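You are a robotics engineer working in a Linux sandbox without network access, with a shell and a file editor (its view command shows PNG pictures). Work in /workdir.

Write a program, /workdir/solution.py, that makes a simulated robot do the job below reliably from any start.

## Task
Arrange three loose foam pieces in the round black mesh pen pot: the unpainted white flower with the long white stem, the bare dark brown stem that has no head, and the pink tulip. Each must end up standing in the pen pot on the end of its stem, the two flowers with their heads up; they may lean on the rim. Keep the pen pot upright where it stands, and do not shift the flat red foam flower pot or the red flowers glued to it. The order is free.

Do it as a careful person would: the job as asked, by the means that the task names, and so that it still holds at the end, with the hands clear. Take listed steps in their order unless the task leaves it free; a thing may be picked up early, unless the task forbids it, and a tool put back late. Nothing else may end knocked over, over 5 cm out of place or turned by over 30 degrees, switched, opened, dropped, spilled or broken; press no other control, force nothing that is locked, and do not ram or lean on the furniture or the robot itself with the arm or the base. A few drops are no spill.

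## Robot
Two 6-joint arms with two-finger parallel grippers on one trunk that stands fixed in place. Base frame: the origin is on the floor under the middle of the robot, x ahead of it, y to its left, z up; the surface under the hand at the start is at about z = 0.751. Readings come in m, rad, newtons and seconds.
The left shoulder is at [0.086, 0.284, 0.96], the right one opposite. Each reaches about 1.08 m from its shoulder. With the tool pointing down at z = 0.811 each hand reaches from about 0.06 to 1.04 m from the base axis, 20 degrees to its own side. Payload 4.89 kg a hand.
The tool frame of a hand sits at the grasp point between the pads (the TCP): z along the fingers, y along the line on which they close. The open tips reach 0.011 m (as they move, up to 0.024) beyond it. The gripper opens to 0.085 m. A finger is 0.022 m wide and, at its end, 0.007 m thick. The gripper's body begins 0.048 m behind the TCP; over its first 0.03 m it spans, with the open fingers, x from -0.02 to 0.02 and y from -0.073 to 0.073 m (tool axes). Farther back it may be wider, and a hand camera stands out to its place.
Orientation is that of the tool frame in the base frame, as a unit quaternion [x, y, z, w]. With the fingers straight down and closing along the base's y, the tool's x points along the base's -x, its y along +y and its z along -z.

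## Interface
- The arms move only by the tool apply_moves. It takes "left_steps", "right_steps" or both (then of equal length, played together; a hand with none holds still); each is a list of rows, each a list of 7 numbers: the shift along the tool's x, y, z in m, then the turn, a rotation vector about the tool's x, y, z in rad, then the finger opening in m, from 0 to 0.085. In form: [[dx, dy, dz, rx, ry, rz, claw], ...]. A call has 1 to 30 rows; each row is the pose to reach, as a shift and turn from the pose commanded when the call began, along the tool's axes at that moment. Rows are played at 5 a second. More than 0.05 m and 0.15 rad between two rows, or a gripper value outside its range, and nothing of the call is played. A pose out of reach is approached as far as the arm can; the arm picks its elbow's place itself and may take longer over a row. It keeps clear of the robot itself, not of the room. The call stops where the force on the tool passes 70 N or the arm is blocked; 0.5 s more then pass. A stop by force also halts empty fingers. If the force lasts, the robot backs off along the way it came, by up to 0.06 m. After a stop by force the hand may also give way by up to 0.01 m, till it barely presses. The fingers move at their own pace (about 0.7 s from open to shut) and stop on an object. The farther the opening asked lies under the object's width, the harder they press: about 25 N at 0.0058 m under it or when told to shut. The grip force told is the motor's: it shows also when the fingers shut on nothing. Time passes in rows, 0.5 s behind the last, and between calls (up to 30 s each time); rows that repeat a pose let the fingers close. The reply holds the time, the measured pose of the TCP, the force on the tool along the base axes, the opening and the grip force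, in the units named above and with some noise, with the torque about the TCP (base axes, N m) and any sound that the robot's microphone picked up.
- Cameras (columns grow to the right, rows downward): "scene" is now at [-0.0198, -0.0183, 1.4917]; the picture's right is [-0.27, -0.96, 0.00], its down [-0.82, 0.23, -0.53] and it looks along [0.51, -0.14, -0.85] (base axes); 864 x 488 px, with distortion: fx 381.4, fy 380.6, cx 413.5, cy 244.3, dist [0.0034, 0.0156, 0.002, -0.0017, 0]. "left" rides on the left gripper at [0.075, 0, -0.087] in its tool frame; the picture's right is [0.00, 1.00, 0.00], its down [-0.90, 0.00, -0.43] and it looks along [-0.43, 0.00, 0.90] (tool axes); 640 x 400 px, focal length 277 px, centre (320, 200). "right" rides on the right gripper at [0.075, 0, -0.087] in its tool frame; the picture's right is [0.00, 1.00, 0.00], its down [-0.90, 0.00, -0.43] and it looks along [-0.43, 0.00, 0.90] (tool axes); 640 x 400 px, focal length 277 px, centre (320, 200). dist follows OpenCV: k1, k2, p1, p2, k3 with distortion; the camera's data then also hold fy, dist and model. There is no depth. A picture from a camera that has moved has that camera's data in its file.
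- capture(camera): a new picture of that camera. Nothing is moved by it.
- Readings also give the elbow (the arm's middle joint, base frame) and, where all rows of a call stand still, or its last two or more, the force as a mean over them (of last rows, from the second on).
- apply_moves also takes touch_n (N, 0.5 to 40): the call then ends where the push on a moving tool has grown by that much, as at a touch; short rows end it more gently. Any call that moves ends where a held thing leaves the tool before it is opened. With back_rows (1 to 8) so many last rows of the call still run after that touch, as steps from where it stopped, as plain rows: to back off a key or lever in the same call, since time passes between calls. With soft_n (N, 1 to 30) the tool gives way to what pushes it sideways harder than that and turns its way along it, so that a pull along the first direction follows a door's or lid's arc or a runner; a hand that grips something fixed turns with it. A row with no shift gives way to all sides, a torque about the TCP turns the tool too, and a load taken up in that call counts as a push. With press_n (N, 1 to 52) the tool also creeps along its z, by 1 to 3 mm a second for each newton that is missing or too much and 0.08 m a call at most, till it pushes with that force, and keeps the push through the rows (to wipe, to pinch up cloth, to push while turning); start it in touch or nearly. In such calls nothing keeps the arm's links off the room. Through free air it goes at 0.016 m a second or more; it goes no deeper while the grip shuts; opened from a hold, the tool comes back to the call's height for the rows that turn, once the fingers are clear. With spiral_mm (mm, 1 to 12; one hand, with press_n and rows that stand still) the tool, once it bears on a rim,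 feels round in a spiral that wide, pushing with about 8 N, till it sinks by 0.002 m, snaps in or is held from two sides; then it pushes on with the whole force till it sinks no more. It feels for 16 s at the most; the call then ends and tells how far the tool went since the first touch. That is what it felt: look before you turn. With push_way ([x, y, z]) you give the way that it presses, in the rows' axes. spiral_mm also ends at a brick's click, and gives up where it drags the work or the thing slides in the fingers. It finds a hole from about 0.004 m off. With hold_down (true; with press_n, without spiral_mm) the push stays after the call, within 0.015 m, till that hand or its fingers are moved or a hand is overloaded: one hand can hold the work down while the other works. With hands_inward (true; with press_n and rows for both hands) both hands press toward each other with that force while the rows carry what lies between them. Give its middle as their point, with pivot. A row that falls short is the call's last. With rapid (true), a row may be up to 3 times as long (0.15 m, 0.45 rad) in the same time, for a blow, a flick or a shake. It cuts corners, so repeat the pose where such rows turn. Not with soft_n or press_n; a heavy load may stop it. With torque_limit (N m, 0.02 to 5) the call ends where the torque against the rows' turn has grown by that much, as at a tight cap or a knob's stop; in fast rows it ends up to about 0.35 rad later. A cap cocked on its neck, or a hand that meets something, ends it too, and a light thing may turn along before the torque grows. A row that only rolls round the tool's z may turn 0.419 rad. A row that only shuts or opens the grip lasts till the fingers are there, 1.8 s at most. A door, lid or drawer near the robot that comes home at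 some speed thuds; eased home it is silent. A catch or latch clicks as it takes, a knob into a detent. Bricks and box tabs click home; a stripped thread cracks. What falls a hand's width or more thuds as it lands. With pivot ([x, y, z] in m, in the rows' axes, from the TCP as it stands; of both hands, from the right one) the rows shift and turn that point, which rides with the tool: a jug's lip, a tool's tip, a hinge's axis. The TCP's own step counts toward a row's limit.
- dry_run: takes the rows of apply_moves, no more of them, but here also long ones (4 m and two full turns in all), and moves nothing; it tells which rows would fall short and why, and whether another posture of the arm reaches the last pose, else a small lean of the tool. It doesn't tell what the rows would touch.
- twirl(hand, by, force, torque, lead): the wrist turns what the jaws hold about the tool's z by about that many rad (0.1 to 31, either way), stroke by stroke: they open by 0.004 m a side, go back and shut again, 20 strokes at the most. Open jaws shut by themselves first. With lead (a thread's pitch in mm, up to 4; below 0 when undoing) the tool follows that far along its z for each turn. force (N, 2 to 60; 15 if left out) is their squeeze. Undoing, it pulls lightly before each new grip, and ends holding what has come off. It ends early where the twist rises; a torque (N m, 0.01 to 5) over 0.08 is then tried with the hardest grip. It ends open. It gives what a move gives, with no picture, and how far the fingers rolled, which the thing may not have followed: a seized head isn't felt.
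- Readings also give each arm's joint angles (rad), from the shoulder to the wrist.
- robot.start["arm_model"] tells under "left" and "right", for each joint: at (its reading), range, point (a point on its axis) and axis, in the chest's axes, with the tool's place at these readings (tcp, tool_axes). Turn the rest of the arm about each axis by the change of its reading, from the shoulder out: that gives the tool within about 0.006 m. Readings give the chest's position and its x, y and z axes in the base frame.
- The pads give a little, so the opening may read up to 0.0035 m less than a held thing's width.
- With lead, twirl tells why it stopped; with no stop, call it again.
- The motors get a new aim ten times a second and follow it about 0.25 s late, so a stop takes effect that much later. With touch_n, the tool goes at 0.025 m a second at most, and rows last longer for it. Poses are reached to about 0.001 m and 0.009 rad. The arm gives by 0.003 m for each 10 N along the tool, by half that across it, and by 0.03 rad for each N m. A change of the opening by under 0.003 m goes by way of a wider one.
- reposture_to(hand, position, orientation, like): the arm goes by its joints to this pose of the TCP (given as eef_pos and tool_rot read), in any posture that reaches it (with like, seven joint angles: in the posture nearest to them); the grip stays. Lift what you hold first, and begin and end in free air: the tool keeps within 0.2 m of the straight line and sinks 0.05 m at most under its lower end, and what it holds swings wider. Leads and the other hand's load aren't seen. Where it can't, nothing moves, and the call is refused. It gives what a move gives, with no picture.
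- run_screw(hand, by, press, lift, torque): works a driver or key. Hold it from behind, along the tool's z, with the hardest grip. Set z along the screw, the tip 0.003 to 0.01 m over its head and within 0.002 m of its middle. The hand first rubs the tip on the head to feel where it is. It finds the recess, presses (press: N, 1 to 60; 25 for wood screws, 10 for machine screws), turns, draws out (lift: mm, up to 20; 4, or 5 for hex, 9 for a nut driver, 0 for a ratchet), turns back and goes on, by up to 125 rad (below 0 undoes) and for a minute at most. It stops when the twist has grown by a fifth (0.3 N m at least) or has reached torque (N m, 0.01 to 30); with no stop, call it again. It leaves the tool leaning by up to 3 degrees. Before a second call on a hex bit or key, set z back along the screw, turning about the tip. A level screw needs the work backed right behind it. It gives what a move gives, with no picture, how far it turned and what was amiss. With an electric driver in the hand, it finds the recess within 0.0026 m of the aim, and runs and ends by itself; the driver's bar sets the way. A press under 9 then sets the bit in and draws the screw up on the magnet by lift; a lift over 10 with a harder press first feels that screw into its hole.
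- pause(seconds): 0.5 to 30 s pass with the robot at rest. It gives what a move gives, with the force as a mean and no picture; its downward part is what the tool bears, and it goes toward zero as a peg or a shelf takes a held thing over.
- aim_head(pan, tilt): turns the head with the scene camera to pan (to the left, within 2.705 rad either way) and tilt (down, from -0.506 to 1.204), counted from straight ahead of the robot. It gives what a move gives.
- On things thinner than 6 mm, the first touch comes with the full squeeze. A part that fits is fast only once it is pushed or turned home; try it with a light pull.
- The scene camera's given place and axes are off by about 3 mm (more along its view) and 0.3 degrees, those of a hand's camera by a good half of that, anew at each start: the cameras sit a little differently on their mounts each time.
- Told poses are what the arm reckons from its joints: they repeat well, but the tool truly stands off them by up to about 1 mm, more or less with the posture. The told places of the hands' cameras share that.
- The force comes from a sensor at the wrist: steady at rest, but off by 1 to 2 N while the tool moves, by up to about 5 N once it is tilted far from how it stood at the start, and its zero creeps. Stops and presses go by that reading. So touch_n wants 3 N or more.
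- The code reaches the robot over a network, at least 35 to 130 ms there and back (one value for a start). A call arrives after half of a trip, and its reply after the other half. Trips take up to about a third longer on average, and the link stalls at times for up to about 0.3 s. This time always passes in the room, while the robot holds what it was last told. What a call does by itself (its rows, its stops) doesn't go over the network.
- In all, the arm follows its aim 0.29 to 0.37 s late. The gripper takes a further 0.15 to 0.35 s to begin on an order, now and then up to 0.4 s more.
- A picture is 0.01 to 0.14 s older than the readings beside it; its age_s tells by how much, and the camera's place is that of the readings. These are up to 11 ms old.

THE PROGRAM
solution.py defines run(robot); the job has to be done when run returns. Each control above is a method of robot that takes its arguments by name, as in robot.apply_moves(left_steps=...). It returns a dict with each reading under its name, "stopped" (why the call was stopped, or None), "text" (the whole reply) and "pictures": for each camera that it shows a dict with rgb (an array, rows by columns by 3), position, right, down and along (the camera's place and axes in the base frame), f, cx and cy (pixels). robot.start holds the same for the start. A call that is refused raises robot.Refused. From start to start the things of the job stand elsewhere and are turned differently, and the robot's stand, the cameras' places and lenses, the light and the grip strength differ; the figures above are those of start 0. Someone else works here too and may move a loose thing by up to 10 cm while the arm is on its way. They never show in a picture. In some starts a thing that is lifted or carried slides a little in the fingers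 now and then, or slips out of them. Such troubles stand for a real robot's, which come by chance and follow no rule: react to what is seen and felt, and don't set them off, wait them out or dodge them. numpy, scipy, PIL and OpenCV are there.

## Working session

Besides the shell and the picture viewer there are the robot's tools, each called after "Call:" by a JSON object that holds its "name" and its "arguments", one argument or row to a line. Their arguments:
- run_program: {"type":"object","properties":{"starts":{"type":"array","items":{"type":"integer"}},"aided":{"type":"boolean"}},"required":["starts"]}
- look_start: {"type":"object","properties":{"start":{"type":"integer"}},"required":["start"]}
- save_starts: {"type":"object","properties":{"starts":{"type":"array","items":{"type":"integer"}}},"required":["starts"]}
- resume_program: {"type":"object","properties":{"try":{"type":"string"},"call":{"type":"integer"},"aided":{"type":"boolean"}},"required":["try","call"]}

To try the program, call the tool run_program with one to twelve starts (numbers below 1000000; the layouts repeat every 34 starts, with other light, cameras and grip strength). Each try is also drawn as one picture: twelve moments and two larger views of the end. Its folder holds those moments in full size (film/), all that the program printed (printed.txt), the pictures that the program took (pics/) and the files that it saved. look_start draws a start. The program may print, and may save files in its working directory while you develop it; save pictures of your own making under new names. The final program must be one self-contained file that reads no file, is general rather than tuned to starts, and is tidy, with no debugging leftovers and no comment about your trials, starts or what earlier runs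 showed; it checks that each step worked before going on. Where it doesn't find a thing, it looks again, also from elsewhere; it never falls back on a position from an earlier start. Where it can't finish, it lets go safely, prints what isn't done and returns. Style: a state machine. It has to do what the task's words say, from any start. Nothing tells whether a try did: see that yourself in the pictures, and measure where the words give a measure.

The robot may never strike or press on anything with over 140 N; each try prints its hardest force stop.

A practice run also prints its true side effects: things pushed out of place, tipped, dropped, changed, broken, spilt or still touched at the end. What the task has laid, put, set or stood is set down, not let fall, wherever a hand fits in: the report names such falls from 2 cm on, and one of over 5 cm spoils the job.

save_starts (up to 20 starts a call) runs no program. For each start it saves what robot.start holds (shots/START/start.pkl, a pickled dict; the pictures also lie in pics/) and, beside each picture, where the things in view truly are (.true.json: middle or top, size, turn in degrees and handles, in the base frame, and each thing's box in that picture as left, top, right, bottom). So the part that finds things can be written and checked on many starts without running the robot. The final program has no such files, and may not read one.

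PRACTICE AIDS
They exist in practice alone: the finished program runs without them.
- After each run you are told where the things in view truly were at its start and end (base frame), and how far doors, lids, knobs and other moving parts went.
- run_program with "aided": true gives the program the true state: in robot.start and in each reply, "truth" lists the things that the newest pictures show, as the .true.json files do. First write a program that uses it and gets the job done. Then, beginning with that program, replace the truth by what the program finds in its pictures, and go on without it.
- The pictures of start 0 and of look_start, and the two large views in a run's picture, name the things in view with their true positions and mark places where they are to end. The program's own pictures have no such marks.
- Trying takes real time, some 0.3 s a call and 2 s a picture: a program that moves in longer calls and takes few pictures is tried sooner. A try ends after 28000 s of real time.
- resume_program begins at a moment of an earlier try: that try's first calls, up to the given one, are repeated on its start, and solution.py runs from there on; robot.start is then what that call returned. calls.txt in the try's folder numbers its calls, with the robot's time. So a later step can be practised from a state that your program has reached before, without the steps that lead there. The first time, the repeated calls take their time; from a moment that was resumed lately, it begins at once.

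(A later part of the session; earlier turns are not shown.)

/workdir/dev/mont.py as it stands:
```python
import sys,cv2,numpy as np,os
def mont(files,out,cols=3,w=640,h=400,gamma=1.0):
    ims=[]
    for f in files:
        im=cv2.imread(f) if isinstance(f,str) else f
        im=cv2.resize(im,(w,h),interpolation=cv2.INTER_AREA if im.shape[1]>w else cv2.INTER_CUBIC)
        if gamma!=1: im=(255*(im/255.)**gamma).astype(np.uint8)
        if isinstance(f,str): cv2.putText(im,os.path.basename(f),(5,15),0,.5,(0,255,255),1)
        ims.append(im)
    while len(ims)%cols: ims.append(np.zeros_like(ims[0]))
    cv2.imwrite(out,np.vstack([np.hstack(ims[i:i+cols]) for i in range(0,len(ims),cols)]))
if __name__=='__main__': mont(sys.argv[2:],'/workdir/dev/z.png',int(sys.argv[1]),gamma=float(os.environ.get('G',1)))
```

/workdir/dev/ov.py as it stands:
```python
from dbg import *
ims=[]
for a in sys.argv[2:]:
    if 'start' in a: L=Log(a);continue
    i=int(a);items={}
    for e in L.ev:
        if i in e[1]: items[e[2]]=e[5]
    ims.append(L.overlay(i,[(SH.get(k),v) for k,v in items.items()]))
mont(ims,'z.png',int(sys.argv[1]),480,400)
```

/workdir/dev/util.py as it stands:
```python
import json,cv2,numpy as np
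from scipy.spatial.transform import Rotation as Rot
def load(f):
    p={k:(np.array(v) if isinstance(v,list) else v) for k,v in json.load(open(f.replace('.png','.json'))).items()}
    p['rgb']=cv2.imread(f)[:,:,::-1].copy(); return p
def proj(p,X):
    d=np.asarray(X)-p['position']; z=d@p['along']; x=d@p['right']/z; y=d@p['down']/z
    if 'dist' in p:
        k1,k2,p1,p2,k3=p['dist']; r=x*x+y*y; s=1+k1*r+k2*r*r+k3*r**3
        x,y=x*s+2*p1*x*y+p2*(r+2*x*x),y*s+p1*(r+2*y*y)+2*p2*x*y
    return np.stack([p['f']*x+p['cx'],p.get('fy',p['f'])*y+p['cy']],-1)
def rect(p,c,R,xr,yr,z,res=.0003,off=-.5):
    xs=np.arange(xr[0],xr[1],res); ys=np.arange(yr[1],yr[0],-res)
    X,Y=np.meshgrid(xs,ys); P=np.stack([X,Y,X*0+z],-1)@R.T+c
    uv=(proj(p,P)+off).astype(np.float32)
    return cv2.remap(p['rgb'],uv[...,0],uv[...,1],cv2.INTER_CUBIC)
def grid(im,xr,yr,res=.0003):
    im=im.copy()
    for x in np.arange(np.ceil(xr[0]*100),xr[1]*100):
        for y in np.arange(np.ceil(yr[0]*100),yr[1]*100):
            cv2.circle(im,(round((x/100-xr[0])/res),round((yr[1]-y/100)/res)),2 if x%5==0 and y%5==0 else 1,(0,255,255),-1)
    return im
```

```bash
cd /workdir/dev; cat p4_plan.py
```

```text
# ---------------------------------------------------------------------- planning

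FREE_AIR = CLUTTER_TOP + 0.015      # hands and loads travel above this height
MID_TABLE = 0.47                    # loads are carried toward this x, away from the table's edge
PICK_PLAY = 0.014                   # how much wider than the stem the fingers come down
RELEASE_OPENING = 0.044
GRIP_STYLES = [(0.6, False), (0.45, False), (0.75, False), (0.3, False),    # (tilt, camera
               (0.4, True), (0.25, True), (0.1, False), (0.1, True)]        # toward the top)
UPRIGHT_STYLES = [(0.0, False), (0.0, True)]
SETBACKS_A_PIECE, SETBACKS_IN_ALL = 10, 28

Pick = namedtuple("Pick", "arm grip station symmetry")
Stand = namedtuple("Stand", "score way hover deep halfway leaning settled")
Plan = namedtuple("Plan", "score pick stand")
NO_PLAN = Plan(-0.05, None, None)


class Status(Enum):
    LOOSE = auto()
    UNCHECKED = auto()
    STANDING = auto()


@dataclass(eq=False)
class Piece:
    shape: Shape
    pose: np.ndarray = None
    status: Status = Status.LOOSE
    handled: bool = False
    setbacks: int = 0
    false_leads: list = field(default_factory=list)

    def balls(self):
        return self.shape.balls.at(self.pose)

    def lift(self):
        return shift(max(FREE_AIR + 0.01 - self.balls().lowest(), 0.02) * Z)

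    def may_be_upset(self):
        return self.handled or (self.pose is not None and self.pose[2, 2] < 0.5)

    def covers(self, other):
        """Whether lifting the other piece would lift this one too."""
        mine, theirs = self.balls(), other.balls()
        apart = mine.centres[:, None] - theirs.centres
        over = norm(apart[..., :2], axis=-1) < mine.radii[:, None] + theirs.radii + 0.015
        return apart[over, 2].sum() > 0.004 * over.sum()

    def leeway(self):
        """The slide and turn by which a measured pose may be off; the table keeps it level."""
        askew = abs(self.pose[2, 2]) < 0.99999
        return (0.002, 0.0015, 0.0015 * askew), (0.05 * askew, 0.01 * askew, 0.01)


def grip_on(shape, station, normal, tilt, turned):
    """The tool pose in the shape's frame that pinches the stem from the side of this normal.

    The fingers slant toward the foot, so they point downward once the piece is upright.
    """
    along = shape.tangent(station)
    z = -normal * np.cos(tilt) - along * np.sin(tilt)
    x = normal * np.sin(tilt) - along * np.cos(tilt)
    corner = shape.middle(station) - (shape.thickness / 2 - 0.0015) * normal
    place = corner - fingertip(shape.width(station)) * z + FINGER_HALF_WIDTH * x
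    return pose_of(np.c_[x, np.cross(z, x), z], place) @ FLIPS[int(turned)]


def across_faces(grip):
    return abs(grip[2, 1]) > 0.7


def pinched_width(shape, pick):
    return shape.thickness if across_faces(pick.grip) else shape.width(pick.station)


def pick_tools(piece, grip):
    """Tool poses for a pick: in free air, just short of the piece, on it, and lifted."""
    on = piece.pose @ grip
    side = 1 if across_faces(grip) else 2
    normal = -np.sign(grip[side, 2]) * piece.pose[:3, side]
    near = shift(0.03 * normal) @ on
    high = shift(0.03 * normal + max(FREE_AIR + 0.015 - near[2, 3], 0) * Z) @ near
    return np.array([high, near, on, piece.lift() @ on])


def backed_off(tools):
    return shift(0.01 * Z) @ tools @ shift(-0.07 * Z)


def stands_in(pot, shape, others, toward=0.0, within=np.pi, count=1000, liberty=0):
    """Random ways to lower a shape upright into the pot and lean it on the rim.

    Each follows a chord of the pot: the foot goes to one end, the stem leans on the other.
    With liberty (up to 1) it goes in at a slant and need not lean toward its bend.
    """
    radius = shape.width(shape.stations[10]) / 2
    reach = POT_INSIDE - radius - 0.003
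    way = toward + RANDOM.uniform(-within, within, count)
    twist = RANDOM.normal(0, 0.4 + 0.8 * liberty, count)
    lane = RANDOM.uniform(-0.92, 0.92, count) * reach
    half = np.sqrt(reach ** 2 - lane ** 2)
    entry = half * RANDOM.uniform(-0.6, 0.2, count)
    lean = np.arctan2(2 * half, POT_RIM - POT_FLOOR)
    slant = liberty * lean * RANDOM.uniform(0, 0.7, count)

    def poses(along, height, tilt):
        foot = np.stack([along, lane, np.full(count, height - TABLE)], -1)
        turn = rotation(np.outer(tilt, Y)) @ rotation(np.outer(twist, Z))
        return pose_of(rotation(np.outer(way, Z)), pot) @ pose_of(turn, foot) @ shape.stance()

    descent = [poses(entry + slant * (height - POT_RIM + 0.04), height, slant)
               for height in np.linspace(POT_RIM + 0.035, POT_FLOOR + 0.018, 4)]
    halfway = poses((entry - 0.04 * slant - half) / 2, POT_FLOOR + 0.012, (slant + lean) / 2)
    leaning = poses(-half, POT_FLOOR + 0.006, lean)
    settled = poses(-half, POT_FLOOR + 0.006, lean + 0.07)
    gap = POT_INSIDE - radius - np.hypot(np.abs(entry) + 0.04 * slant, lane)
    for step in (leaning, halfway, *descent):
        free = gap > -0.003
        gap[free] = np.minimum(gap[free], shape.balls.at(step[free]).gap(others))
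    score = 1.5 * np.minimum(gap, 0.005) + 0.02 * lean - 0.002 * np.abs(twist) / (1 + 3 * liberty)
    chosen = [index for index in np.argsort(-score)[:count // 5] if gap[index] > -0.003]
    columns = score, way, descent[0], descent[-1], halfway, leaning, settled
    return Stand(*(column[chosen] for column in columns))


class World:
    """What is known of the table and the arms, and the motions that it leaves room for."""

    def __init__(self, robot):
        left, right = self.arms = Arm(robot, "left"), Arm(robot, "right")
        left.partner, right.partner = right, left
        self.pieces = [Piece(shape) for shape in (TULIP, WHITE_FLOWER, BROWN_STEM)]
        self.pot = None

    def nearer_arm(self, place):
        return self.arms[int(place[1] < 0)]

    def move_pot(self, place):
        """Note the pot's place; what stands in it goes along with a real move."""
        for piece in self.pieces:
            if piece.status is not Status.LOOSE and norm(place - self.pot) > 0.003:
                piece.pose = shift(place - self.pot) @ piece.pose
        self.pot = place

    def stands(self, piece):
        """Whether the piece goes down through the pot's mouth to its floor, with its top up."""
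        foot = lower_end(piece.shape, piece.pose)[0]
        spine = carry(piece.pose, piece.shape.spine)
        at_rim = spine[np.argmin(np.abs(spine[:, 2] - POT_RIM))]
        inside = all(norm((point - self.pot)[:2]) < POT_OUTSIDE + 0.006 for point in (foot, at_rim))
        return inside and foot[2] < POT_FLOOR + 0.025 and unit(at_rim - foot)[2] > 0.65

    def waiting(self):
        """The pieces still to stand and not given up on, the short one first."""
        loose = [piece for piece in self.pieces
                 if piece.status is Status.LOOSE and piece.setbacks < SETBACKS_A_PIECE]
        return sorted(loose, key=lambda piece: len(piece.shape.head) > 0)

    def others_waiting(self, piece):
        return [other for other in self.waiting() if other is not piece and other.pose is not None]

    def rivals(self, piece):
        """What could be mistaken for this piece: the more distinctive ones, and those in the pot."""
        ahead = self.pieces[:self.pieces.index(piece)]
        return [other.balls() for other in self.pieces
                if other.pose is not None and (other in ahead or other.status is not Status.LOOSE)]

    @contextmanager
    def supposing(self):
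        """Inside this block the arms count as parked; poses given to pieces are undone after it."""
        poses, tools = [piece.pose for piece in self.pieces], [arm.tool for arm in self.arms]
        for arm in self.arms:
            arm.tool = arm.rests[0]
        try:
            yield
        finally:
            for piece, pose in zip(self.pieces, poses):
                piece.pose = pose
            for arm, tool in zip(self.arms, tools):
                arm.tool = tool

    def things(self, but=None):
        known = [piece.balls() for piece in self.pieces if piece.pose is not None and piece is not but]
        return Balls.union(known + [MAST])

    def crowd(self, piece):
        """What the piece must leave room for: the others, and the loose ones' way up."""
        lifted = [other.balls().at(other.lift()).grown(0.02)
                  for other in self.others_waiting(piece) if not upright(other.pose)]
        return Balls.union([self.things(but=piece), *lifted])

    def room(self, arm, tools, opening, floor, margin, load=None, but=None, reserved=()):
        """For each tool pose, the least clearance beyond the margins; below zero is too tight."""
        joints = arm.joints(tools)
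        room = 0.1 * np.minimum(joints - JOINT_LIMITS[:, 0], JOINT_LIMITS[:, 1] - joints).min(-1)
        near = room > -0.02
        links, hand = arm.chain(joints[near])[1], hand_balls(opening)
        hand = (hand if load is None else Balls.union([hand, load])).at(tools[near])
        shoulder, forearm, wrist = (links.part(part) for part in (Arm.SHOULDER, Arm.FOREARM, Arm.WRIST))
        outer, other, things = Balls.union([forearm, wrist]), arm.partner, self.things(but)
        robot = [MAST, other.body(), *reserved] + ([other.reach_of_load()] if other.load else [])
        gaps = [room[near], hand.lowest() - floor, outer.lowest() - FREE_AIR,
                Balls.union([links, hand]).gap(Balls.union(robot)) - 0.03,
                hand.gap(Balls.union([shoulder, forearm])) - 0.01, wrist.gap(shoulder) - 0.015,
                hand.gap(things) - margin, outer.gap(things) - 0.025]
        if self.pot is not None:
            gaps.append(hand.gap_to_pot(self.pot) - margin)
        room[near] = np.min(gaps, 0)
        return room

    def room_to_travel(self, arm, tools, reserved=()):
        return self.room(arm, tools, arm.opening, FREE_AIR, 0.02, arm.load, reserved=reserved)

    def rest_for(self, arm):
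        """The first rest pose that leaves room for the other hand's load, there and over the pot."""
        over_pot = [Balls(self.pot + [0.45 * Z], np.array([0.1]))] if arm.partner.load else []
        return arm.rests[np.argmax(np.minimum(self.room_to_travel(arm, arm.rests, over_pot), 0))]

    def route(self, arm, goal):
        """A clear path to the goal: direct if that will do, else ever more arched."""
        ends = np.array([arm.tool, goal])
        (first, last), (here, there) = arm.joints(ends), ends[:, :3, 3]
        tight = np.clip(self.room_to_travel(arm, ends), (-1, -0.02), 0) - 0.002
        share = (1 - np.cos(np.linspace(0, np.pi, 60)))[:, None] / 2
        arch = np.abs(np.sin(np.pi * share))
        inland = 0 if arm.load is None else MID_TABLE - (here[0] + there[0]) / 2
        inland = np.clip(inland, 0, norm((there - here)[:2]) / 2) * X
        for attempt in range(400):
            wild = min(attempt / 100, 1)
            pace = share ** np.exp(RANDOM.normal(0, 0.5 * wild, 6))
            tools = arm.chain(first + pace * (last - first) + arch * RANDOM.normal(0, 0.4 * wild, 6))[0]
            swung = RANDOM.uniform(0, wild ** 2)
            detour = wild * (RANDOM.normal(0, 0.08, 3) + RANDOM.uniform(0, 0.25) * Z)
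            detour += (1 - wild) ** 3 * inland
            tools[:, :3, 3] = (swung * tools[:, :3, 3] + (1 - swung) * (here + share * (there - here))
                               + arch ** 0.7 * detour)
            steps = inv(tools[:-1]) @ tools[1:]
            rows = np.maximum(norm(steps[:, :3, 3], axis=1) / 0.04, norm(turn_of(steps), axis=1) / 0.11)
            gone = np.r_[0, np.cumsum(rows)]
            needed = np.minimum(tight[0] + 0.004 * gone, tight[1] + 0.004 * (gone[-1] - gone))
            smooth = np.abs(np.diff(arm.joints(tools), axis=0)).max() < 0.5
            if smooth and (self.room_to_travel(arm, tools) >= np.minimum(needed, 0)).all():
                marks = np.linspace(0, gone[-1], int(gone[-1]) + 2)[1:]
                index, rest = np.divmod(np.interp(marks, gone, np.arange(60)) - 1e-9, 1)
                index, rest = index.astype(int), rest[:, None]
                return tools[index] @ pose_of(rotation(rest * turn_of(steps[index])),
                                              rest * steps[index, :3, 3])
        raise NoRoom(f"the {arm.side} arm has no clear way")

    def viewpoints(self, arm, points, axis, elevations, reserved=()):
        """Two tool poses whose camera shows the points from different sides of the axis."""
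        count, target = 2500, (points.min(0) + points.max(0)) / 2
        around, roll = RANDOM.uniform(-np.pi, np.pi, (2, count))
        elevation, distance = RANDOM.uniform(*elevations, count), 0.24 + RANDOM.exponential(0.08, count)
        gaze = (rotation(np.outer(around, Z)) @ rotation(np.outer(elevation + np.pi / 2, Y))
                @ rotation(np.outer(roll, Z)))
        cameras = pose_of(gaze @ rotation(-0.2 * X), target - distance[:, None] * gaze[:, :, 2])
        cameras = cameras[self.room_to_travel(arm, cameras @ inv(HAND_CAMERA), reserved) > 0.008][:500]
        if len(cameras) < 2:
            raise NoRoom(f"the {arm.side} hand has no room to look")
        tools, eyes, other = cameras @ inv(HAND_CAMERA), cameras[:, :3, 3], arm.partner
        sights = carry(inv(cameras), points)
        shown = (np.abs(sights[..., :2]) < sights[..., 2:] * (1.05, 0.65)).all(-1)
        shown &= sights[..., 2] > 0.16
        shown &= ~blocked(sights, hand_balls(arm.opening).at(inv(HAND_CAMERA)))
        shown &= ~blocked(sights, Balls.union([other.body(), self.things()]).at(inv(cameras)))
        merit = 1.5 * shown.mean(1) - 0.8 * norm(eyes - target, axis=1)
        sides, joints = unit(np.cross(eyes - target, axis)), arm.joints(tools)
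        pairs = merit[:, None] + merit + np.minimum(np.abs(np.cross(sides, axis) @ sides.T), 0.85)
        pairs -= 0.06 * (np.abs(joints - arm.joints(arm.tool)).max(1)[:, None]
                         + np.abs(joints[:, None] - joints).max(2))
        if other.load:    # spare the hand the way round the other's load
            flank = dot(tools[:, :3, 3] - other.tool[:3, 3], other.tool[:3, 1]) > 0
            pairs -= flank[:, None] != flank
        return tools[list(np.unravel_index(np.argmax(pairs), pairs.shape))]

    def best_stand(self, piece, pick, stands):
        """The one of the stands that suits this arm and grip best, or None."""
        arm = pick.arm
        poses = np.array(stands[2:]) @ pick.symmetry
        tools = np.concatenate([poses @ pick.grip, backed_off(poses[-1:] @ pick.grip)])
        joints = arm.joints(tools)
        room = self.room(arm, tools, RELEASE_OPENING, POT_RIM - 0.008, 0.004, but=piece).min(0)
        usable = (room > 0) & (np.ptp(joints, axis=0).max(1) < 1.5)
        if not usable.any():
            return None
        from_own_side = tools[0, :, 1, 2] * arm.mirror[1]
        score = stands.score + 0.3 * np.minimum(room, 0.015) + 0.005 * from_own_side
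        best = np.argmax(np.where(usable, score, -np.inf))
        return Stand(score[best], stands.way[best], *poses[:, best])

    def plan_stand(self, piece, pick, toward):
        """Where in the pot the piece goes as it sits in the fingers, leaning about that way."""
        for choice in ((0.2, 1000, 0), (0.3, 2000, 0.5), (np.pi, 3000, 0), (np.pi, 8000, 1)):
            stands = stands_in(self.pot, piece.shape, self.crowd(piece), toward, *choice)
            stand = self.best_stand(piece, pick, stands)
            if stand:
                return stand
        return None

    def picks(self, piece, stations, styles, normal=Z):
        """The ways to take the piece up that there is room for, as (merit, pick), best first."""
        shape, found = piece.shape, []
        ways = [(0.001 * (rank + 2 * place), symmetry @ grip_on(shape, station, face * normal, *style),
                 station * symmetry[0, 0], symmetry)
                for symmetry, face, (place, station), (rank, style)
                in product(shape.symmetries, (1, -1), enumerate(stations), enumerate(styles))]
        tools = np.stack([pick_tools(piece, grip) for _, grip, _, _ in ways], 1)
        opening = shape.width(stations[0]) + PICK_PLAY
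        for arm in self.arms:
            room = self.room(arm, tools, opening, TABLE - 0.02, 0.008, but=piece).min(0)
            usable = (room > 0) & (np.ptp(arm.joints(tools), axis=0).max(1) < 1.5)
            stretch = norm(backed_off(tools[2])[:, :3, 3] - arm.base * arm.mirror, axis=1)
            merit = 0.3 * np.minimum(room, 0.015) - 0.01 * stretch
            merit += RANDOM.normal(0, 0.0007 * piece.setbacks, len(ways))
            found += [(merit[index] - ways[index][0], Pick(arm, *ways[index][1:]))
                      for index in np.flatnonzero(usable)]
        return sorted(found, key=lambda entry: -entry[0])

    def plans(self, piece, picks, **sampling):
        """Plans for those of the first picks that lead into the pot, best first."""
        stands, found = stands_in(self.pot, piece.shape, self.crowd(piece), **sampling), []
        for number, (merit, pick) in enumerate(picks):
            if found and number >= 10:
                break
            stand = self.best_stand(piece, pick, stands)
            if stand:
                found.append(Plan(merit + stand.score, pick, stand))
        return sorted(found, key=lambda plan: -plan.score)

    def plan(self, piece):
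        """How to take and stand the piece so that the pieces after it keep a wide choice."""
        picks = self.picks(piece, piece.shape.grips, GRIP_STYLES)
        plans = [plan for way in np.linspace(0, 2 * np.pi, 12, endpoint=False)
                 for plan in self.plans(piece, picks, toward=way, within=np.pi / 12, count=400)[:1]]

        def outlook(plan):
            total = plan.score
            with self.supposing():
                piece.pose = plan.stand.settled
                for other in self.others_waiting(piece):
                    choice = self.plans(other, self.picks(other, other.shape.grips, GRIP_STYLES))
                    total += choice[0].score + 0.008 * np.log(len(choice)) if choice else NO_PLAN.score
                    other.pose = choice[0].stand.settled if choice else other.pose
            return total

        return max(plans, key=outlook, default=NO_PLAN)

    def plan_tip(self, piece):
        """A pick for a piece that rests on its edge, and a slanting pose from which it settles flat."""
        middle = carry(piece.pose, piece.shape.middle(np.zeros(1)))[0]
        face_up = unit(np.cross(piece.pose[:3, 2], Z))
        for slant, (_, pick) in product((0.7, -0.7), self.picks(piece, np.zeros(1), UPRIGHT_STYLES, Y)):
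            pose = pose_of(rotation(slant * face_up), middle + 0.009 * Z) @ shift(-middle) @ piece.pose
            if self.can_lay(piece, pick, pose):
                return pick, pose
        raise NoRoom("it rests on its edge where neither hand can tip it over")

    def can_lay(self, piece, pick, pose):
        tools = pick_tools(Piece(piece.shape, pose), pick.grip)
        return self.room(pick.arm, tools, RELEASE_OPENING, TABLE - 0.02, 0.008, but=piece).min() > 0.003

    def plan_shift(self, piece, view):
        """A pick for a piece that lies awkwardly, and a handier pose on the bare table for it."""
        shape, count = piece.shape, 600
        face = FLIPS[0 if piece.pose[2, 2] > 0 else 2]
        moves = np.c_[RANDOM.uniform((0, -0.2), (0.15, 0.2), (count, 2)), np.zeros(count)]
        places = np.r_[piece.pose[:2, 3], TABLE + shape.thickness / 2] + sorted(moves, key=norm)
        poses = pose_of(rotation(np.outer(RANDOM.uniform(-np.pi, np.pi, count), Z)), places) @ face
        laid = shape.balls.at(poses)
        vacated = norm(laid.centres[:, :, None] - piece.balls().centres, axis=-1).min(-1) < 0.02
        bare = (vacated | (view.cue_at(laid.centres, WOOD) > 0.3)).all(1)
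        poses = poses[bare & (laid.gap_to_pot(self.pot) > 0.05)
                      & (laid.gap(self.things(but=piece)) > 0.03)]
        picks = self.picks(piece, sorted(shape.stations[3:-1:2], key=abs), UPRIGHT_STYLES)
        for pose in poses[:60]:
            with self.supposing():
                piece.pose = pose
                movers = [pick for _, pick in picks if self.can_lay(piece, pick, pose)]
                onward = self.picks(piece, shape.grips[:1], GRIP_STYLES[:1]) if movers else []
                if onward and self.plans(piece, onward):
                    return movers[0], pose
        raise NoRoom("it lies where neither hand can take it")
```

```bash
cd /workdir/dev; cat p5_job.py
```

```text
# ----------------------------------------------------------------- state machine

WORK_AREA = (np.array([0.5, 0, TABLE]), 0.68)    # centre and radius of what the hands reach
TOUCH = 5                                        # N


class State(Enum):
    PREPARE = auto()
    FIND_POT = auto()
    SURVEY = auto()
    SEARCH = auto()
    INSPECT = auto()
    APPROACH = auto()
    GRIP = auto()
    CARRY = auto()
    AIM = auto()
    LOWER = auto()
    RELEASE = auto()
    LAY_DOWN = auto()
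    VERIFY = auto()
    RECOVER = auto()
    FINISH = auto()
    DONE = auto()


class Job:
    """Each state is the method of its name; it returns the next state or raises Setback."""

    def __init__(self, robot):
        self.robot, self.world = robot, World(robot)
        self.mount_errors = {"scene": np.zeros(3)}
        self.setbacks = self.aims = 0
        self.piece = self.pick = self.stand = self.bed = self.overview = None
        self.views = []

    def run(self):
        state = State.PREPARE
        while state is not State.DONE:
            try:
                state = getattr(self, state.name.lower())()
            except (Setback, self.robot.Refused) as trouble:
                print(f"{state.name}{f' ({self.piece.shape.name})' if self.piece else ''}: {trouble}")
                self.setbacks += 1
                if self.piece:
                    self.piece.setbacks += 1
                state = State.RECOVER if self.setbacks < SETBACKS_IN_ALL else State.FINISH

    # States

    def prepare(self):
        """Measure how the hand cameras sit on their mounts, and face the table."""
        for arm in self.world.arms:
            picture = self.robot.start["pictures"][arm.side]
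            self.mount_errors[arm.side] = find_mount_error(picture, arm.tool)
        self.robot.aim_head(pan=0.0, tilt=1.0)
        return State.FIND_POT

    def find_pot(self):
        """Sight the pot from afar, then measure its place from close by."""
        self.park(*self.world.arms)
        for view, centre, radius in self.outlooks():
            for guess in sight_pot(view, centre, radius)[:2]:
                views = self.look_twice(self.world.nearer_arm(guess), pot_points(guess), Z, (0.85, 1.2))
                place = find_pot_near(views, guess)
                if place is not None:
                    self.world.move_pot(place)
                    return State.SURVEY
                self.park(*self.world.arms)
        raise Setback("the pen pot is not to be seen")

    def survey(self):
        """See where things lie now, and choose the next piece."""
        world = self.world
        self.park(*world.arms)
        if any(piece.status is Status.UNCHECKED for piece in world.pieces):
            return State.VERIFY
        if not world.waiting():
            return State.FINISH
        self.piece, self.overview = world.waiting()[0], self.look("scene")
        for piece in sorted(world.waiting(), key=world.pieces.index):
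            nearby = [] if piece.pose is None else [(self.overview, piece.pose[:3, 3], 0.18)]
            self.locate(piece, [*nearby, (self.overview, *WORK_AREA)], piece.may_be_upset())
        place = find_pot_near([self.overview], world.pot)
        if place is not None and norm(place - world.pot) > 0.02:
            self.find_pot()
        return State.SEARCH if self.piece.pose is None else State.INSPECT

    def search(self):
        """Look from elsewhere for a piece that the survey did not show."""
        piece = self.piece
        self.locate(piece, self.outlooks(), any_face=True)
        self.park(*self.world.arms)
        if piece.pose is not None:
            return State.INSPECT
        if piece.handled:
            self.suspect_in_pot(piece)
        piece.setbacks += 3
        raise Setback("it is not to be seen on the table")

    def inspect(self):
        """Measure the piece and those next to it with a hand camera; one on top goes first."""
        heap = [self.piece] + [other for other in self.world.others_waiting(self.piece)
                               if other.balls().gap(self.piece.balls()) < 0.07]
        views = {}
        for self.piece in reversed(heap):
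            views[self.piece] = self.measure_lying(self.piece)
        self.piece = min(heap, key=lambda piece: sum(other.covers(piece) for other in heap))
        self.views = views[self.piece]
        return State.APPROACH

    def approach(self):
        """Plan the grip and bring the fingers over the stem, watching that it stays put."""
        world, piece = self.world, self.piece
        with world.supposing():
            (_, self.pick, self.stand), bed = world.plan(piece), piece.pose
            if self.pick is None:
                self.pick, bed = (world.plan_tip(piece) if on_edge(piece.pose)
                                  else world.plan_shift(piece, self.overview))
        self.bed = bed, self.pick.grip
        arm = self.pick.arm
        self.park(arm.partner)
        arm.set_fingers(pinched_width(piece.shape, self.pick) + PICK_PLAY)
        self.travel(arm, pick_tools(piece, self.pick.grip)[0])
        self.check_unmoved(arm, piece)
        arm.follow(between(arm.tool, pick_tools(piece, self.pick.grip)[1], 0.015))
        self.check_unmoved(arm, piece)
        return State.GRIP

    def grip(self):
        """Close on the stem with just enough force, and lift it."""
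        piece, arm, grip = self.piece, self.pick.arm, self.pick.grip
        _, _, on, lifted = pick_tools(piece, grip)
        arm.follow(between(arm.tool, on, 0.004), tolerance=0.003, touch_n=TOUCH)
        arm.pinch(pinched_width(piece.shape, self.pick))
        arm.load, piece.pose, piece.handled = piece.shape.balls.at(inv(grip)), None, True
        self.aims = 0
        arm.follow(between(arm.tool, lifted, 0.012))
        return State.CARRY if self.stand else State.LAY_DOWN

    def carry(self):
        """Bring the piece upright over the pot."""
        arm = self.pick.arm
        self.park(arm.partner)
        self.stand = self.world.plan_stand(self.piece, self.pick, self.stand.way)
        if self.stand is None:
            raise Setback("there is no way into the pot with this grip")
        self.travel(arm, self.stand.hover @ self.pick.grip)
        return State.AIM

    def aim(self):
        """With the free hand's camera, measure the pot and how the piece sits in the fingers."""
        world, shape, stand = self.world, self.piece.shape, self.stand
        arm, grip, _, symmetry = self.pick
        ahead = [stand.deep @ grip, stand.settled @ grip, backed_off(stand.settled @ grip)]
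        reserved = [*map(arm.body, ahead), *map(shape.balls.at, (stand.halfway, stand.settled))]
        points = np.r_[carry(stand.hover @ symmetry, shape.spine[:13:2]), pot_points(world.pot)]
        views = self.look_twice(arm.partner, points, Z, (0.65, 1.05), reserved)
        self.measure_pot(views)
        self.measure_grip([*views, self.look(arm.side)])
        stand = world.plan_stand(self.piece, self.pick, stand.way)
        if stand is None:
            raise Setback("there is no way into the pot from here")
        self.stand = stand
        self.aims += 1
        return State.LOWER

    def lower(self):
        """Lower the piece into the pot and lean it over to the rim."""
        arm, grip = self.pick.arm, self.pick.grip
        self.travel(arm, self.stand.hover @ grip)
        self.check_aim()
        arm.follow(between(arm.tool, self.stand.deep @ grip, 0.005), tolerance=0.004, touch_n=TOUCH)
        self.check_aim()
        arm.follow(through([arm.tool, self.stand.halfway @ grip, self.stand.leaning @ grip], 0.005),
                   touch_n=TOUCH)
        return State.RELEASE

    def release(self):
        """Let the piece sink against the rim, and draw the fingers away without touching it."""
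        arm = self.pick.arm
        for piece in self.world.pieces:
            if piece is self.piece or piece.status is Status.STANDING:
                piece.status = Status.UNCHECKED
        self.piece.pose = self.stand.settled
        arm.open_toward(self.stand.settled @ self.pick.grip, RELEASE_OPENING)
        arm.follow(between(arm.tool, backed_off(arm.tool), 0.01))
        return State.VERIFY

    def lay_down(self):
        """Lay the held piece on its bed: where it was taken from, or a handier place."""
        arm, piece = self.pick.arm, self.piece
        self.park(arm.partner)
        pose, grip = self.bed
        if self.world.can_lay(piece, self.pick, pose):
            grip = self.pick.grip
        _, near, on, lifted = pick_tools(Piece(piece.shape, pose), grip)
        sag = max(FREE_AIR + 0.01 - arm.load.at(lifted).lowest(), 0)
        self.travel(arm, shift(sag * Z) @ lifted)
        arm.follow(between(arm.tool, near, 0.012))
        arm.follow(between(arm.tool, shift(0.001 * Z) @ on, 0.003), tolerance=0.018, touch_n=TOUCH)
        piece.pose = pose
        arm.open_toward(arm.tool, arm.opening + PICK_PLAY)
        arm.follow(through([arm.tool, near, lifted], 0.015))
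        piece.setbacks += 1
        return State.SURVEY

    def verify(self):
        """See whether each piece left in the pot stands on its floor with the top up."""
        world, arm = self.world, self.pick.arm
        doubtful = [piece for piece in world.pieces if piece.status is Status.UNCHECKED]
        astray = {}
        for attempt, observer in enumerate((arm.partner, arm, arm.partner)):
            points = [pot_points(world.pot)] + [piece.balls().centres[::2] for piece in doubtful]
            if attempt:
                self.park(observer.partner)
                points.append(world.pot + 0.27 * Z + 0.14 * heading(np.arange(8) * np.pi / 4))
            views = self.look_twice(observer, np.concatenate(points), Z, (0.7, 1.15))
            self.measure_pot(views)
            for piece in doubtful:
                seen = find_standing(views, piece.shape, piece.pose, world.pot)
                if seen.rating > RECOGNISED and world.stands(Piece(piece.shape, seen.pose)):
                    piece.pose, piece.status = seen.pose, Status.STANDING
                elif seen.rating > CONFIRMED:
                    piece.pose, astray[piece] = seen.pose, views
            doubtful = [piece for piece in doubtful if piece.status is Status.UNCHECKED]
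            if not doubtful:
                return State.SURVEY
        for piece in doubtful:
            print(f"VERIFY ({piece.shape.name}): it is not seen standing in the pot")
            piece.status, piece.pose = Status.LOOSE, piece.pose if piece in astray else None
            piece.setbacks += 1
        for piece in doubtful:
            if piece in astray and piece.setbacks < SETBACKS_A_PIECE:
                self.piece, self.views = piece, astray[piece]
                return State.APPROACH
        return State.SURVEY

    def recover(self):
        """Get both hands into free air and go on from what they hold."""
        world = self.world
        self.note_drop()
        for arm in world.arms:
            self.withdraw(arm)
        if any(arm.load is not None for arm in world.arms):
            return State.CARRY if self.stand and self.piece.setbacks % 5 else State.LAY_DOWN
        return State.FIND_POT if world.pot is None else State.SURVEY

    def finish(self):
        """Put down what is still held, take the hands clear, and tell what is done."""
        self.note_drop()
        for arm in self.world.arms:
            for step in (self.withdraw, self.empty, self.park):
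                try:
                    step(arm)
                except (Setback, self.robot.Refused) as trouble:
                    print(f"FINISH: {trouble}")
        undone = [piece.shape.name for piece in self.world.pieces
                  if piece.status is not Status.STANDING]
        print(f"Not done. Not seen standing in the pen pot: {', '.join(undone)}." if undone
              else "All three pieces stand in the pen pot.")
        return State.DONE

    # Looking

    def look(self, camera):
        picture = self.robot.capture(camera=camera)["pictures"][camera]
        body = Balls.union([arm.body() for arm in self.world.arms])
        return View(picture, self.mount_errors[camera], body)

    def look_twice(self, arm, points, axis, elevations, reserved=()):
        """Views of the points from two sides of the axis."""
        for retries in (2, 1, 0):
            try:
                views = []
                for tool in self.world.viewpoints(arm, points, axis, elevations, reserved):
                    self.travel(arm, tool)
                    views.append(self.look(arm.side))
                return views
            except NoRoom:
                if not retries:
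                    raise

    def outlooks(self):
        """Views of the table with the area that each covers: from the head, then the hands."""
        yield self.look("scene"), *WORK_AREA
        for across, ahead in ((-0.35, 0.45), (-0.05, 0.65), (0.05, 0.45), (0.4, 0.45)):
            centre = np.array([ahead, across, TABLE])
            arm = self.world.nearer_arm(centre)
            self.park(arm.partner)
            ring = centre + 0.25 * heading(np.arange(12) * np.pi / 6)
            for view in self.look_twice(arm, ring, X, (1.0, 1.45)):
                yield view, centre, 0.35

    def locate(self, piece, outlooks, any_face):
        """Note the piece's likeliest pose, or none; each false lead makes it harder to convince."""
        best, rivals = UNSEEN, self.world.rivals(piece)
        for view, *area in outlooks:
            seen = find_lying([view], piece.shape, *area, any_face, rivals, piece.false_leads)
            best = max(best, seen, key=lambda sighting: sighting.rating)
            if best.rating > CONFIRMED:
                break
        needed = min(GLIMPSED + 0.04 * len(piece.false_leads), CONFIRMED)
        piece.pose = best.pose if best.rating > needed else None

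    def measure_lying(self, piece):
        """Refine the pose of a piece on the table; returns the views that showed it."""
        place, axis = piece.pose[:3, 3], piece.pose[:3, 0]
        arm, rivals = self.world.nearer_arm(place), self.world.rivals(piece)
        self.park(arm.partner)
        views = self.look_twice(arm, piece.balls().centres, axis, (0.95, 1.4))
        seen = find_lying(views, piece.shape, place, 0.14, piece.may_be_upset(), rivals)
        if seen.rating < RECOGNISED:
            piece.false_leads.append(piece.pose)
            piece.pose = None
            raise Setback("a closer look does not show it there")
        piece.pose, piece.false_leads = seen.pose, []
        return views

    def measure_pot(self, views):
        place = find_pot_near(views, self.world.pot)
        if place is None:
            raise Setback("the pen pot does not show clearly")
        self.world.move_pot(place)

    def measure_grip(self, views):
        shape, (arm, grip, station, _) = self.piece.shape, self.pick
        believed = arm.tool @ inv(grip)
        pose = fit_held(views, shape, believed, station)
        if rate_edges(views, shape, pose) < HELD_SEEN:
            raise Setback("it does not show clearly in the fingers")
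        self.pick = self.pick._replace(grip=inv(pose) @ arm.tool)
        arm.load = shape.balls.at(inv(self.pick.grip))
        if parted(shape, pose, believed) > 0.05:
            raise Setback("it has swivelled in the fingers")
        if rate_held(views, shape, pose, lower_end(shape, pose)[1]) < HELD_SEEN:
            raise Setback("its lower end does not show clearly")

    def check_unmoved(self, arm, piece):
        """Confirm from the hand's present place that the piece has stayed, and refine its pose."""
        view, shape = self.look(arm.side), piece.shape
        pose = fit_piece(self.views + [view], shape, piece.pose, *piece.leeway(),
                         shape.middle(self.pick.station))
        head_gone = len(shape.head) and match_piece(view, shape, pose)[TOP] < HEAD_SEEN
        if head_gone or not match_piece(view, shape, pose, any_edge=True)[WEAKEST] > STALK_SEEN:
            raise Setback("it has been moved")
        self.views.append(view)
        piece.pose = pose

    def check_aim(self):
        """Confirm that the pot has stayed and that the piece has not slid in the fingers.

        The oftener both were measured from two sides, the more this one look has to show.
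        """
        shape, (arm, grip, station, _), slack = self.piece.shape, self.pick, (1 + self.aims) / 2
        views = [self.look(arm.partner.side), self.look(arm.side)]
        place = find_pot_near(views[:1], self.world.pot)
        if place is not None and norm(place - self.world.pot) > 0.006 * slack:
            raise Setback("the pen pot has moved")
        believed = arm.tool @ inv(grip)
        pose = fit_held(views, shape, believed, station)
        before, after = (rate_edges(views[:1], shape, tried) for tried in (believed, pose))
        foot = lower_end(shape, believed)[0]
        slide = norm(np.cross(lower_end(shape, pose)[0] - foot, unit(foot - views[0].eye)))
        if after > before + 0.12 and slide > (0.005 if foot[2] > POT_RIM else 0.012) * slack:
            raise Setback("it has slid in the fingers")

    def note_drop(self):
        """If the piece has left the fingers, expect it in the pot or else on the table below."""
        if not (self.pick and self.pick.arm.lost_load()):
            return
        piece, arm = self.piece, self.pick.arm
        pose, arm.load = arm.tool @ inv(self.pick.grip), None
        foot = lower_end(piece.shape, pose)[0]
        if self.stand and upright(pose) and norm((foot - self.world.pot)[:2]) < 2 * POT_OUTSIDE:
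            piece.pose, piece.status = self.stand.settled, Status.UNCHECKED
        else:
            piece.pose = shift((*pose[:2, 3], TABLE))

    def suspect_in_pot(self, piece):
        """Have the pot checked for a piece that has gone missing."""
        foot = -0.028, 0, POT_FLOOR + 0.004 - TABLE
        leaning = pose_of(rotation(0.5 * Y), foot) @ piece.shape.stance()
        piece.pose = pose_of(rotation(RANDOM.uniform(-np.pi, np.pi) * Z), self.world.pot) @ leaning
        piece.status = Status.UNCHECKED

    # Moving

    def travel(self, arm, goal):
        arm.follow(self.world.route(arm, goal))

    def park(self, *arms):
        """Bring the arms to rest with open fingers; one that is hemmed in waits for the other."""
        world = self.world
        arms = sorted(arms, key=lambda arm: world.room_to_travel(arm, arm.rests)[0])
        if len(arms) > 1:
            with suppress(NoRoom):
                self.park(arms[-1])
        for arm in arms:
            rest = world.rest_for(arm)
            if norm((arm.tool - rest)[:3, 3]) > 0.02:
                self.travel(arm, rest)
            if arm.claw < WIDE_OPEN and arm.load is None:
                arm.set_fingers(WIDE_OPEN)

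    def withdraw(self, arm):
        """Free fingers that are shut without a load, and rise from among the things into free air."""
        hand = hand_balls(arm.opening)
        lack = FREE_AIR - min(part.at(arm.tool).lowest() for part in (hand, arm.load or hand))
        if arm.load is None and arm.claw < 0.02:
            arm.set_fingers(arm.opening + PICK_PLAY)
        if lack > 0:
            arm.follow(between(arm.tool, shift((lack + 0.01) * Z) @ arm.tool, 0.012))

    def empty(self, arm):
        """Lay the load back on its bed, or else let go of it once it touches what is below."""
        with suppress(NoRoom):
            if arm.load is not None:
                self.lay_down()
        if arm.load is not None:
            down = shift((TABLE - arm.load.at(arm.tool).lowest()) * Z) @ arm.tool
            with suppress(Setback):
                arm.follow(between(arm.tool, down, 0.005), touch_n=TOUCH)
            arm.open_toward(arm.tool, RELEASE_OPENING)
            arm.follow(between(arm.tool, backed_off(arm.tool), 0.01))
            self.withdraw(arm)


def run(robot):
    Job(robot).run()
```

```bash
cd /workdir/dev; export OMP_NUM_THREADS=1 OPENBLAS_NUM_THREADS=1; python3 ov.py 4 028_start266 121 123 126 128 132 134 165 167
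```

```text
(no output)
```

View /workdir/dev/z.png

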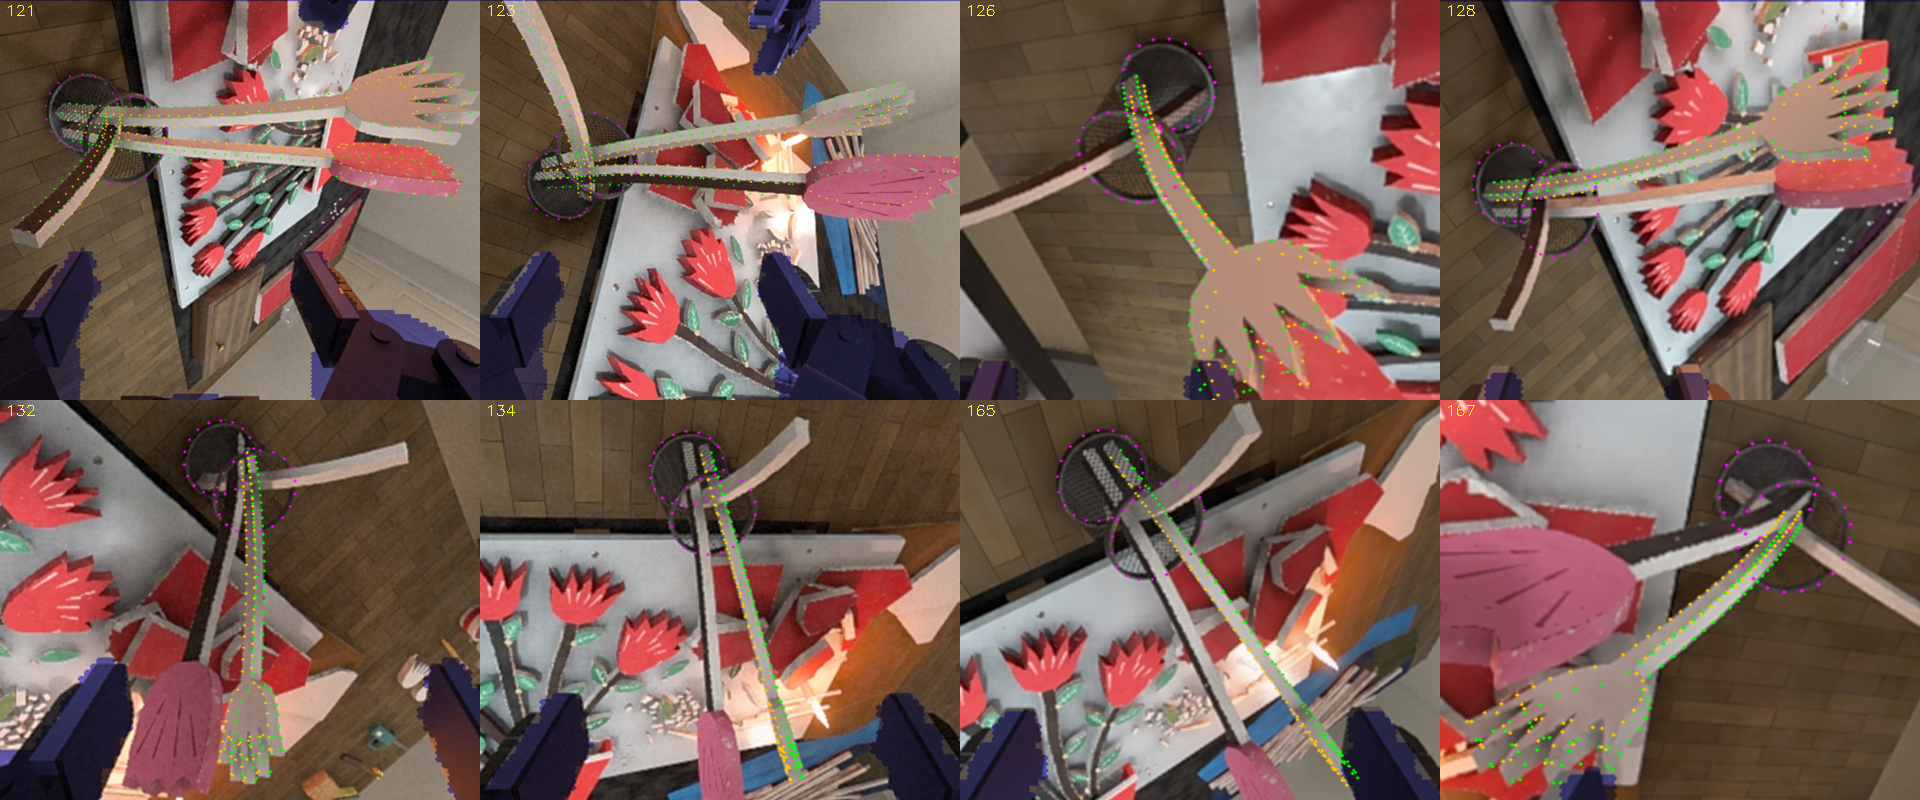

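```bash
cd /workdir/dev; cat dbg.py; echo ------; cat t36.py; echo ------; cat t35.py; echo -----; cat t34.py; ls ../runs | awk -F_ '{print $1}' | sort | uniq -c | tail -15
```

```text
import sys,glob,time,pickle,json,os
sys.path.insert(0,'/workdir/dev')
for _f in sorted(glob.glob('/workdir/dev/p[0-9]_*.py')): exec(compile(open(_f).read(),_f,'exec'))
from util import load,rect,grid
from mont import mont
np.set_printoptions(precision=3,suppress=True,linewidth=200)
def draw(im,view,shape,pose,col=(0,255,0),k=1):
    pts=shape.outline[0]
    for z,c in((1,col),(-1,(0,200,255))):
        u,v=view.pixels(carry(pose,pts+z*Z*shape.thickness/2))
        for a,b in zip(u,v): cv2.circle(im,(int(((a+.5)*k-.5)*16),int(((b+.5)*k-.5)*16)),10*k,c,-1,cv2.LINE_AA,4)
def drawpot(im,view,p,k=1):
    for h in(0,.098):
        u,v=view.pixels(p+heading(np.linspace(0,6.28,20))*.04+h*Z)
        for a,b in zip(u,v): cv2.circle(im,(int(((a+.5)*k-.5)*16),int(((b+.5)*k-.5)*16)),10*k,(255,0,255),-1,cv2.LINE_AA,4)
RT=Rotation.from_matrix([[-0.9988, -0.016, 0.0459], [0.0329, -0.918, 0.3951], [0.0358, 0.3961, 0.9175]]).as_matrix()
def shot_truth(i):
    t={}
    for c in ['scene','left','right']:
        for a in json.load(open(f'/workdir/shots/{i}/pics/000_{c}.true.json'))['things']: t[a['name']]=a
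    return truth_poses(t)
def truth_poses(t):
    o={}
    a=t['foam stem'];o[BROWN_STEM]=pose_of(rotation(np.radians(a['yaw'])*Z),a['centre'])@pose_of(rotation(-.044*Z))
    a=t['unpainted foam flower'];o[WHITE_FLOWER]=pose_of(rotation(np.radians(a['yaw']+90)*Z),a['centre'])
    o[TULIP]=pose_of(RT,t['foam tulip']['centre'])
    a=t.get('pen pot');o['pot']=None if a is None else np.r_[a.get('centre',a.get('top'))[:2],TABLE]
    return o
SH={s.name:s for s in(TULIP,WHITE_FLOWER,BROWN_STEM)}
TN={"pink tulip": "foam tulip", "white flower": "unpainted foam flower", "brown stem": "foam stem"}
class Log:
    def __init__(s,d):
        L=pickle.load(open(f'/workdir/runs/{d}/log.pkl','rb'));s.pics={e[1]:e for e in L if e[0]=='view'};s.ev=[e for e in L if e[0]!='view']
    def pic(s,i):
        p=dict(s.pics[i][2]);p['rgb']=cv2.imdecode(p['rgb'],1);return p
    def view(s,i):
        e=s.pics[i];v=View(s.pic(i),e[3],Balls(*e[4]));v.id=i;return v
    def true(s,i,name):
        t=s.pics[i][5].get(TN.get(name,name));return None if not t else np.array(t.get('centre',t.get('top')))
    def overlay(s,i,items,crop=True,size=(480,400)):
        v=s.view(i);k=2;im=(255*(s.pic(i)['rgb'][...,::-1]/255)**.8).astype(np.uint8)
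        im[np.isnan(v.cues[0])]//=np.array([1,2,2],np.uint8)
        im=cv2.resize(im,None,fx=k,fy=k,interpolation=cv2.INTER_CUBIC);P=[]
        for sh,pose in items:
            if pose is None: continue
            if sh is None: drawpot(im,v,pose,k);P.append(pot_points(pose))
            else: draw(im,v,sh,pose,k=k);P.append(carry(pose,sh.balls.centres))
        if crop and P:
            u,w=v.pixels(np.concatenate(P));H,W=im.shape[:2];u=np.clip(u*k,0,W);w=np.clip(w*k,0,H)
            h=min(max(np.ptp(w),np.ptp(u)*size[1]/size[0])+80,H);ww=h*size[0]/size[1]
            x0=int(np.clip((u.min()+u.max()-ww)/2,0,W-ww));y0=int(np.clip((w.min()+w.max()-h)/2,0,H-h));im=im[y0:y0+int(h),x0:x0+int(ww)]
        im=cv2.resize(im,size,interpolation=cv2.INTER_AREA);cv2.putText(im,str(i),(5,15),0,.5,(0,255,255),1);return im
import re
class PLog(Log):
    "views rebuilt from pics/ and trace.txt"
    def __init__(s,d):
        s.d=D=f'/workdir/runs/{d}';ids=[int(l.split()[0]) for l in open(D+'/calls.txt') if 'capture' in l]
        fs=[f for f in sorted(glob.glob(D+'/pics/*.png')) if '/000_' not in f];assert len(fs)==len(ids),(len(fs),len(ids));s.f=dict(zip(ids,fs));s.q=[];s.ev=[];s.T={}
        class R: start=pickle.load(open('/workdir/shots/0/start.pkl','rb'))
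        s.w=World(R);num=lambda t:np.array([float(x) for x in t.replace(',',' ').split()])
        for l in open(D+'/trace.txt'):
            if l.startswith("{'scene'"): s.me=eval(l,{'array':np.array})
            m=re.match(r' +#(\d+) (\w) .* o (\S+) .* q \[(.*?)\]',l)
            if m: s.q.append((int(m[1]),m[2],float(m[3]),num(m[4])[[0,1,3,4,5,6]]))
            m=re.match(r' +(\w+) \[(.*?)\] (\w+ \w+) .*at \[(.*?)\] ax \[(.*?)\] n \[(.*?)\]',l)
            if m:
                e=re.search(r'ERR \[(.*?)\]',l)
                if e: s.T[int(num(m[2])[-1]),m[3]]=num(m[4])-num(e[1])/1000
                x=unit(num(m[5]));y=unit(np.cross(num(m[6]),x));s.ev.append((m[1],[int(i) for i in num(m[2])],m[3],None,None,pose_of(np.c_[x,y,np.cross(x,y)],num(m[4]))))
    def pic(s,i):
        p=json.load(open(s.f[i][:-3]+'json'));p['rgb']=cv2.imread(s.f[i])[...,::-1];return p
    def view(s,i):
        B=[]
        for a in s.w.arms:
            q=[e for e in s.q if e[0]<i and e[1]==a.side[0]][-1];a.opening=q[2];B.append(a.body(a.chain(q[3])[0]))
        v=View(s.pic(i),s.me[s.f[i].split('_')[-1][:-4]],Balls.union(B));v.id=i;return v
    def true(s,i,name): return s.T.get((i,name))
def getlog(d): return PLog(d) if d.startswith('009') else Log(d)
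def alldirs(): return [d for d in sorted(os.listdir('/workdir/runs')) if os.path.exists(f'/workdir/runs/{d}/log.pkl') and d[:3]>='007']
------
from dbg import *
class R: start=pickle.load(open('/workdir/shots/0/start.pkl','rb'))
W=World(R)
for d in sys.argv[1:]:
    L=Log(d);s=d;ids=None
    for e in [e for e in L.ev if e[0]=='find_standing']:
        if d=='021_start27' and e[2]!='white flower': continue
        if e[1]!=ids: riv=[];ids=e[1];V=[L.view(i) for i in ids];s+=' |'
        sh=SH[e[2]];guess,pot=e[3][:2];W.pot=pot
        r=find_standing(V,sh,guess,pot);tr=L.true(e[1][-1],e[2])
        if r.pose is None: s+=f' {e[2][0]}None';continue
        ok=r.rating>RECOGNISED and W.stands(Piece(sh,r.pose))
        if ok: riv.append(sh.balls.at(r.pose))
        s+=f" {e[2][0]}{r.rating*100:.0f}{'' if ok else 'X'}:{norm(r.pose[:3,3]-(e[5][:3,3] if tr is None else tr))*1000:.0f}"
    print(s,flush=True)
------
import re,glob,numpy as np
nan=np.nan
rows=[]
for f in sorted(glob.glob('/workdir/runs/0[12]*/trace.txt')):
    d=f.split('/')[3]
    if d[:3]<'012': continue
    for l in open(f):
        m=re.match(r' +find_standing \[(.*?)\] (\w+) \w+ ([\d.]+) .*?(?:ERR \[(.*?)\])? (\[\[.*\]\]) foot',l)
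        if m:
            M=np.array(eval(m[5]));e=np.linalg.norm([float(x) for x in m[4].split()]) if m[4] else -1
            rows.append((np.nanmin(M[:,2]),np.nanmin(M[:,3]),float(m[3]),d,m[1],m[2],round(e),M.tolist()))
print(len(rows))
for r in sorted(rows,key=lambda r:r[0]):
    if r[0]<.6 or r[2]<.55: print(*r)
-----
from dbg import *
L=Log('018_start34')
for e in [e for e in L.ev if e[0]=='check_unmoved'][:3]:
    v=L.view(e[1][0]);print(carry(inv(e[5]),v.eye[None]),match_piece(v,BROWN_STEM,e[5],True))
     12 014
      1 015
      2 016
      2 017
      1 018
      1 019
     12 020
      8 021
      2 022
      2 023
     12 024
      2 025
      4 026
      6 027
     12 028
```

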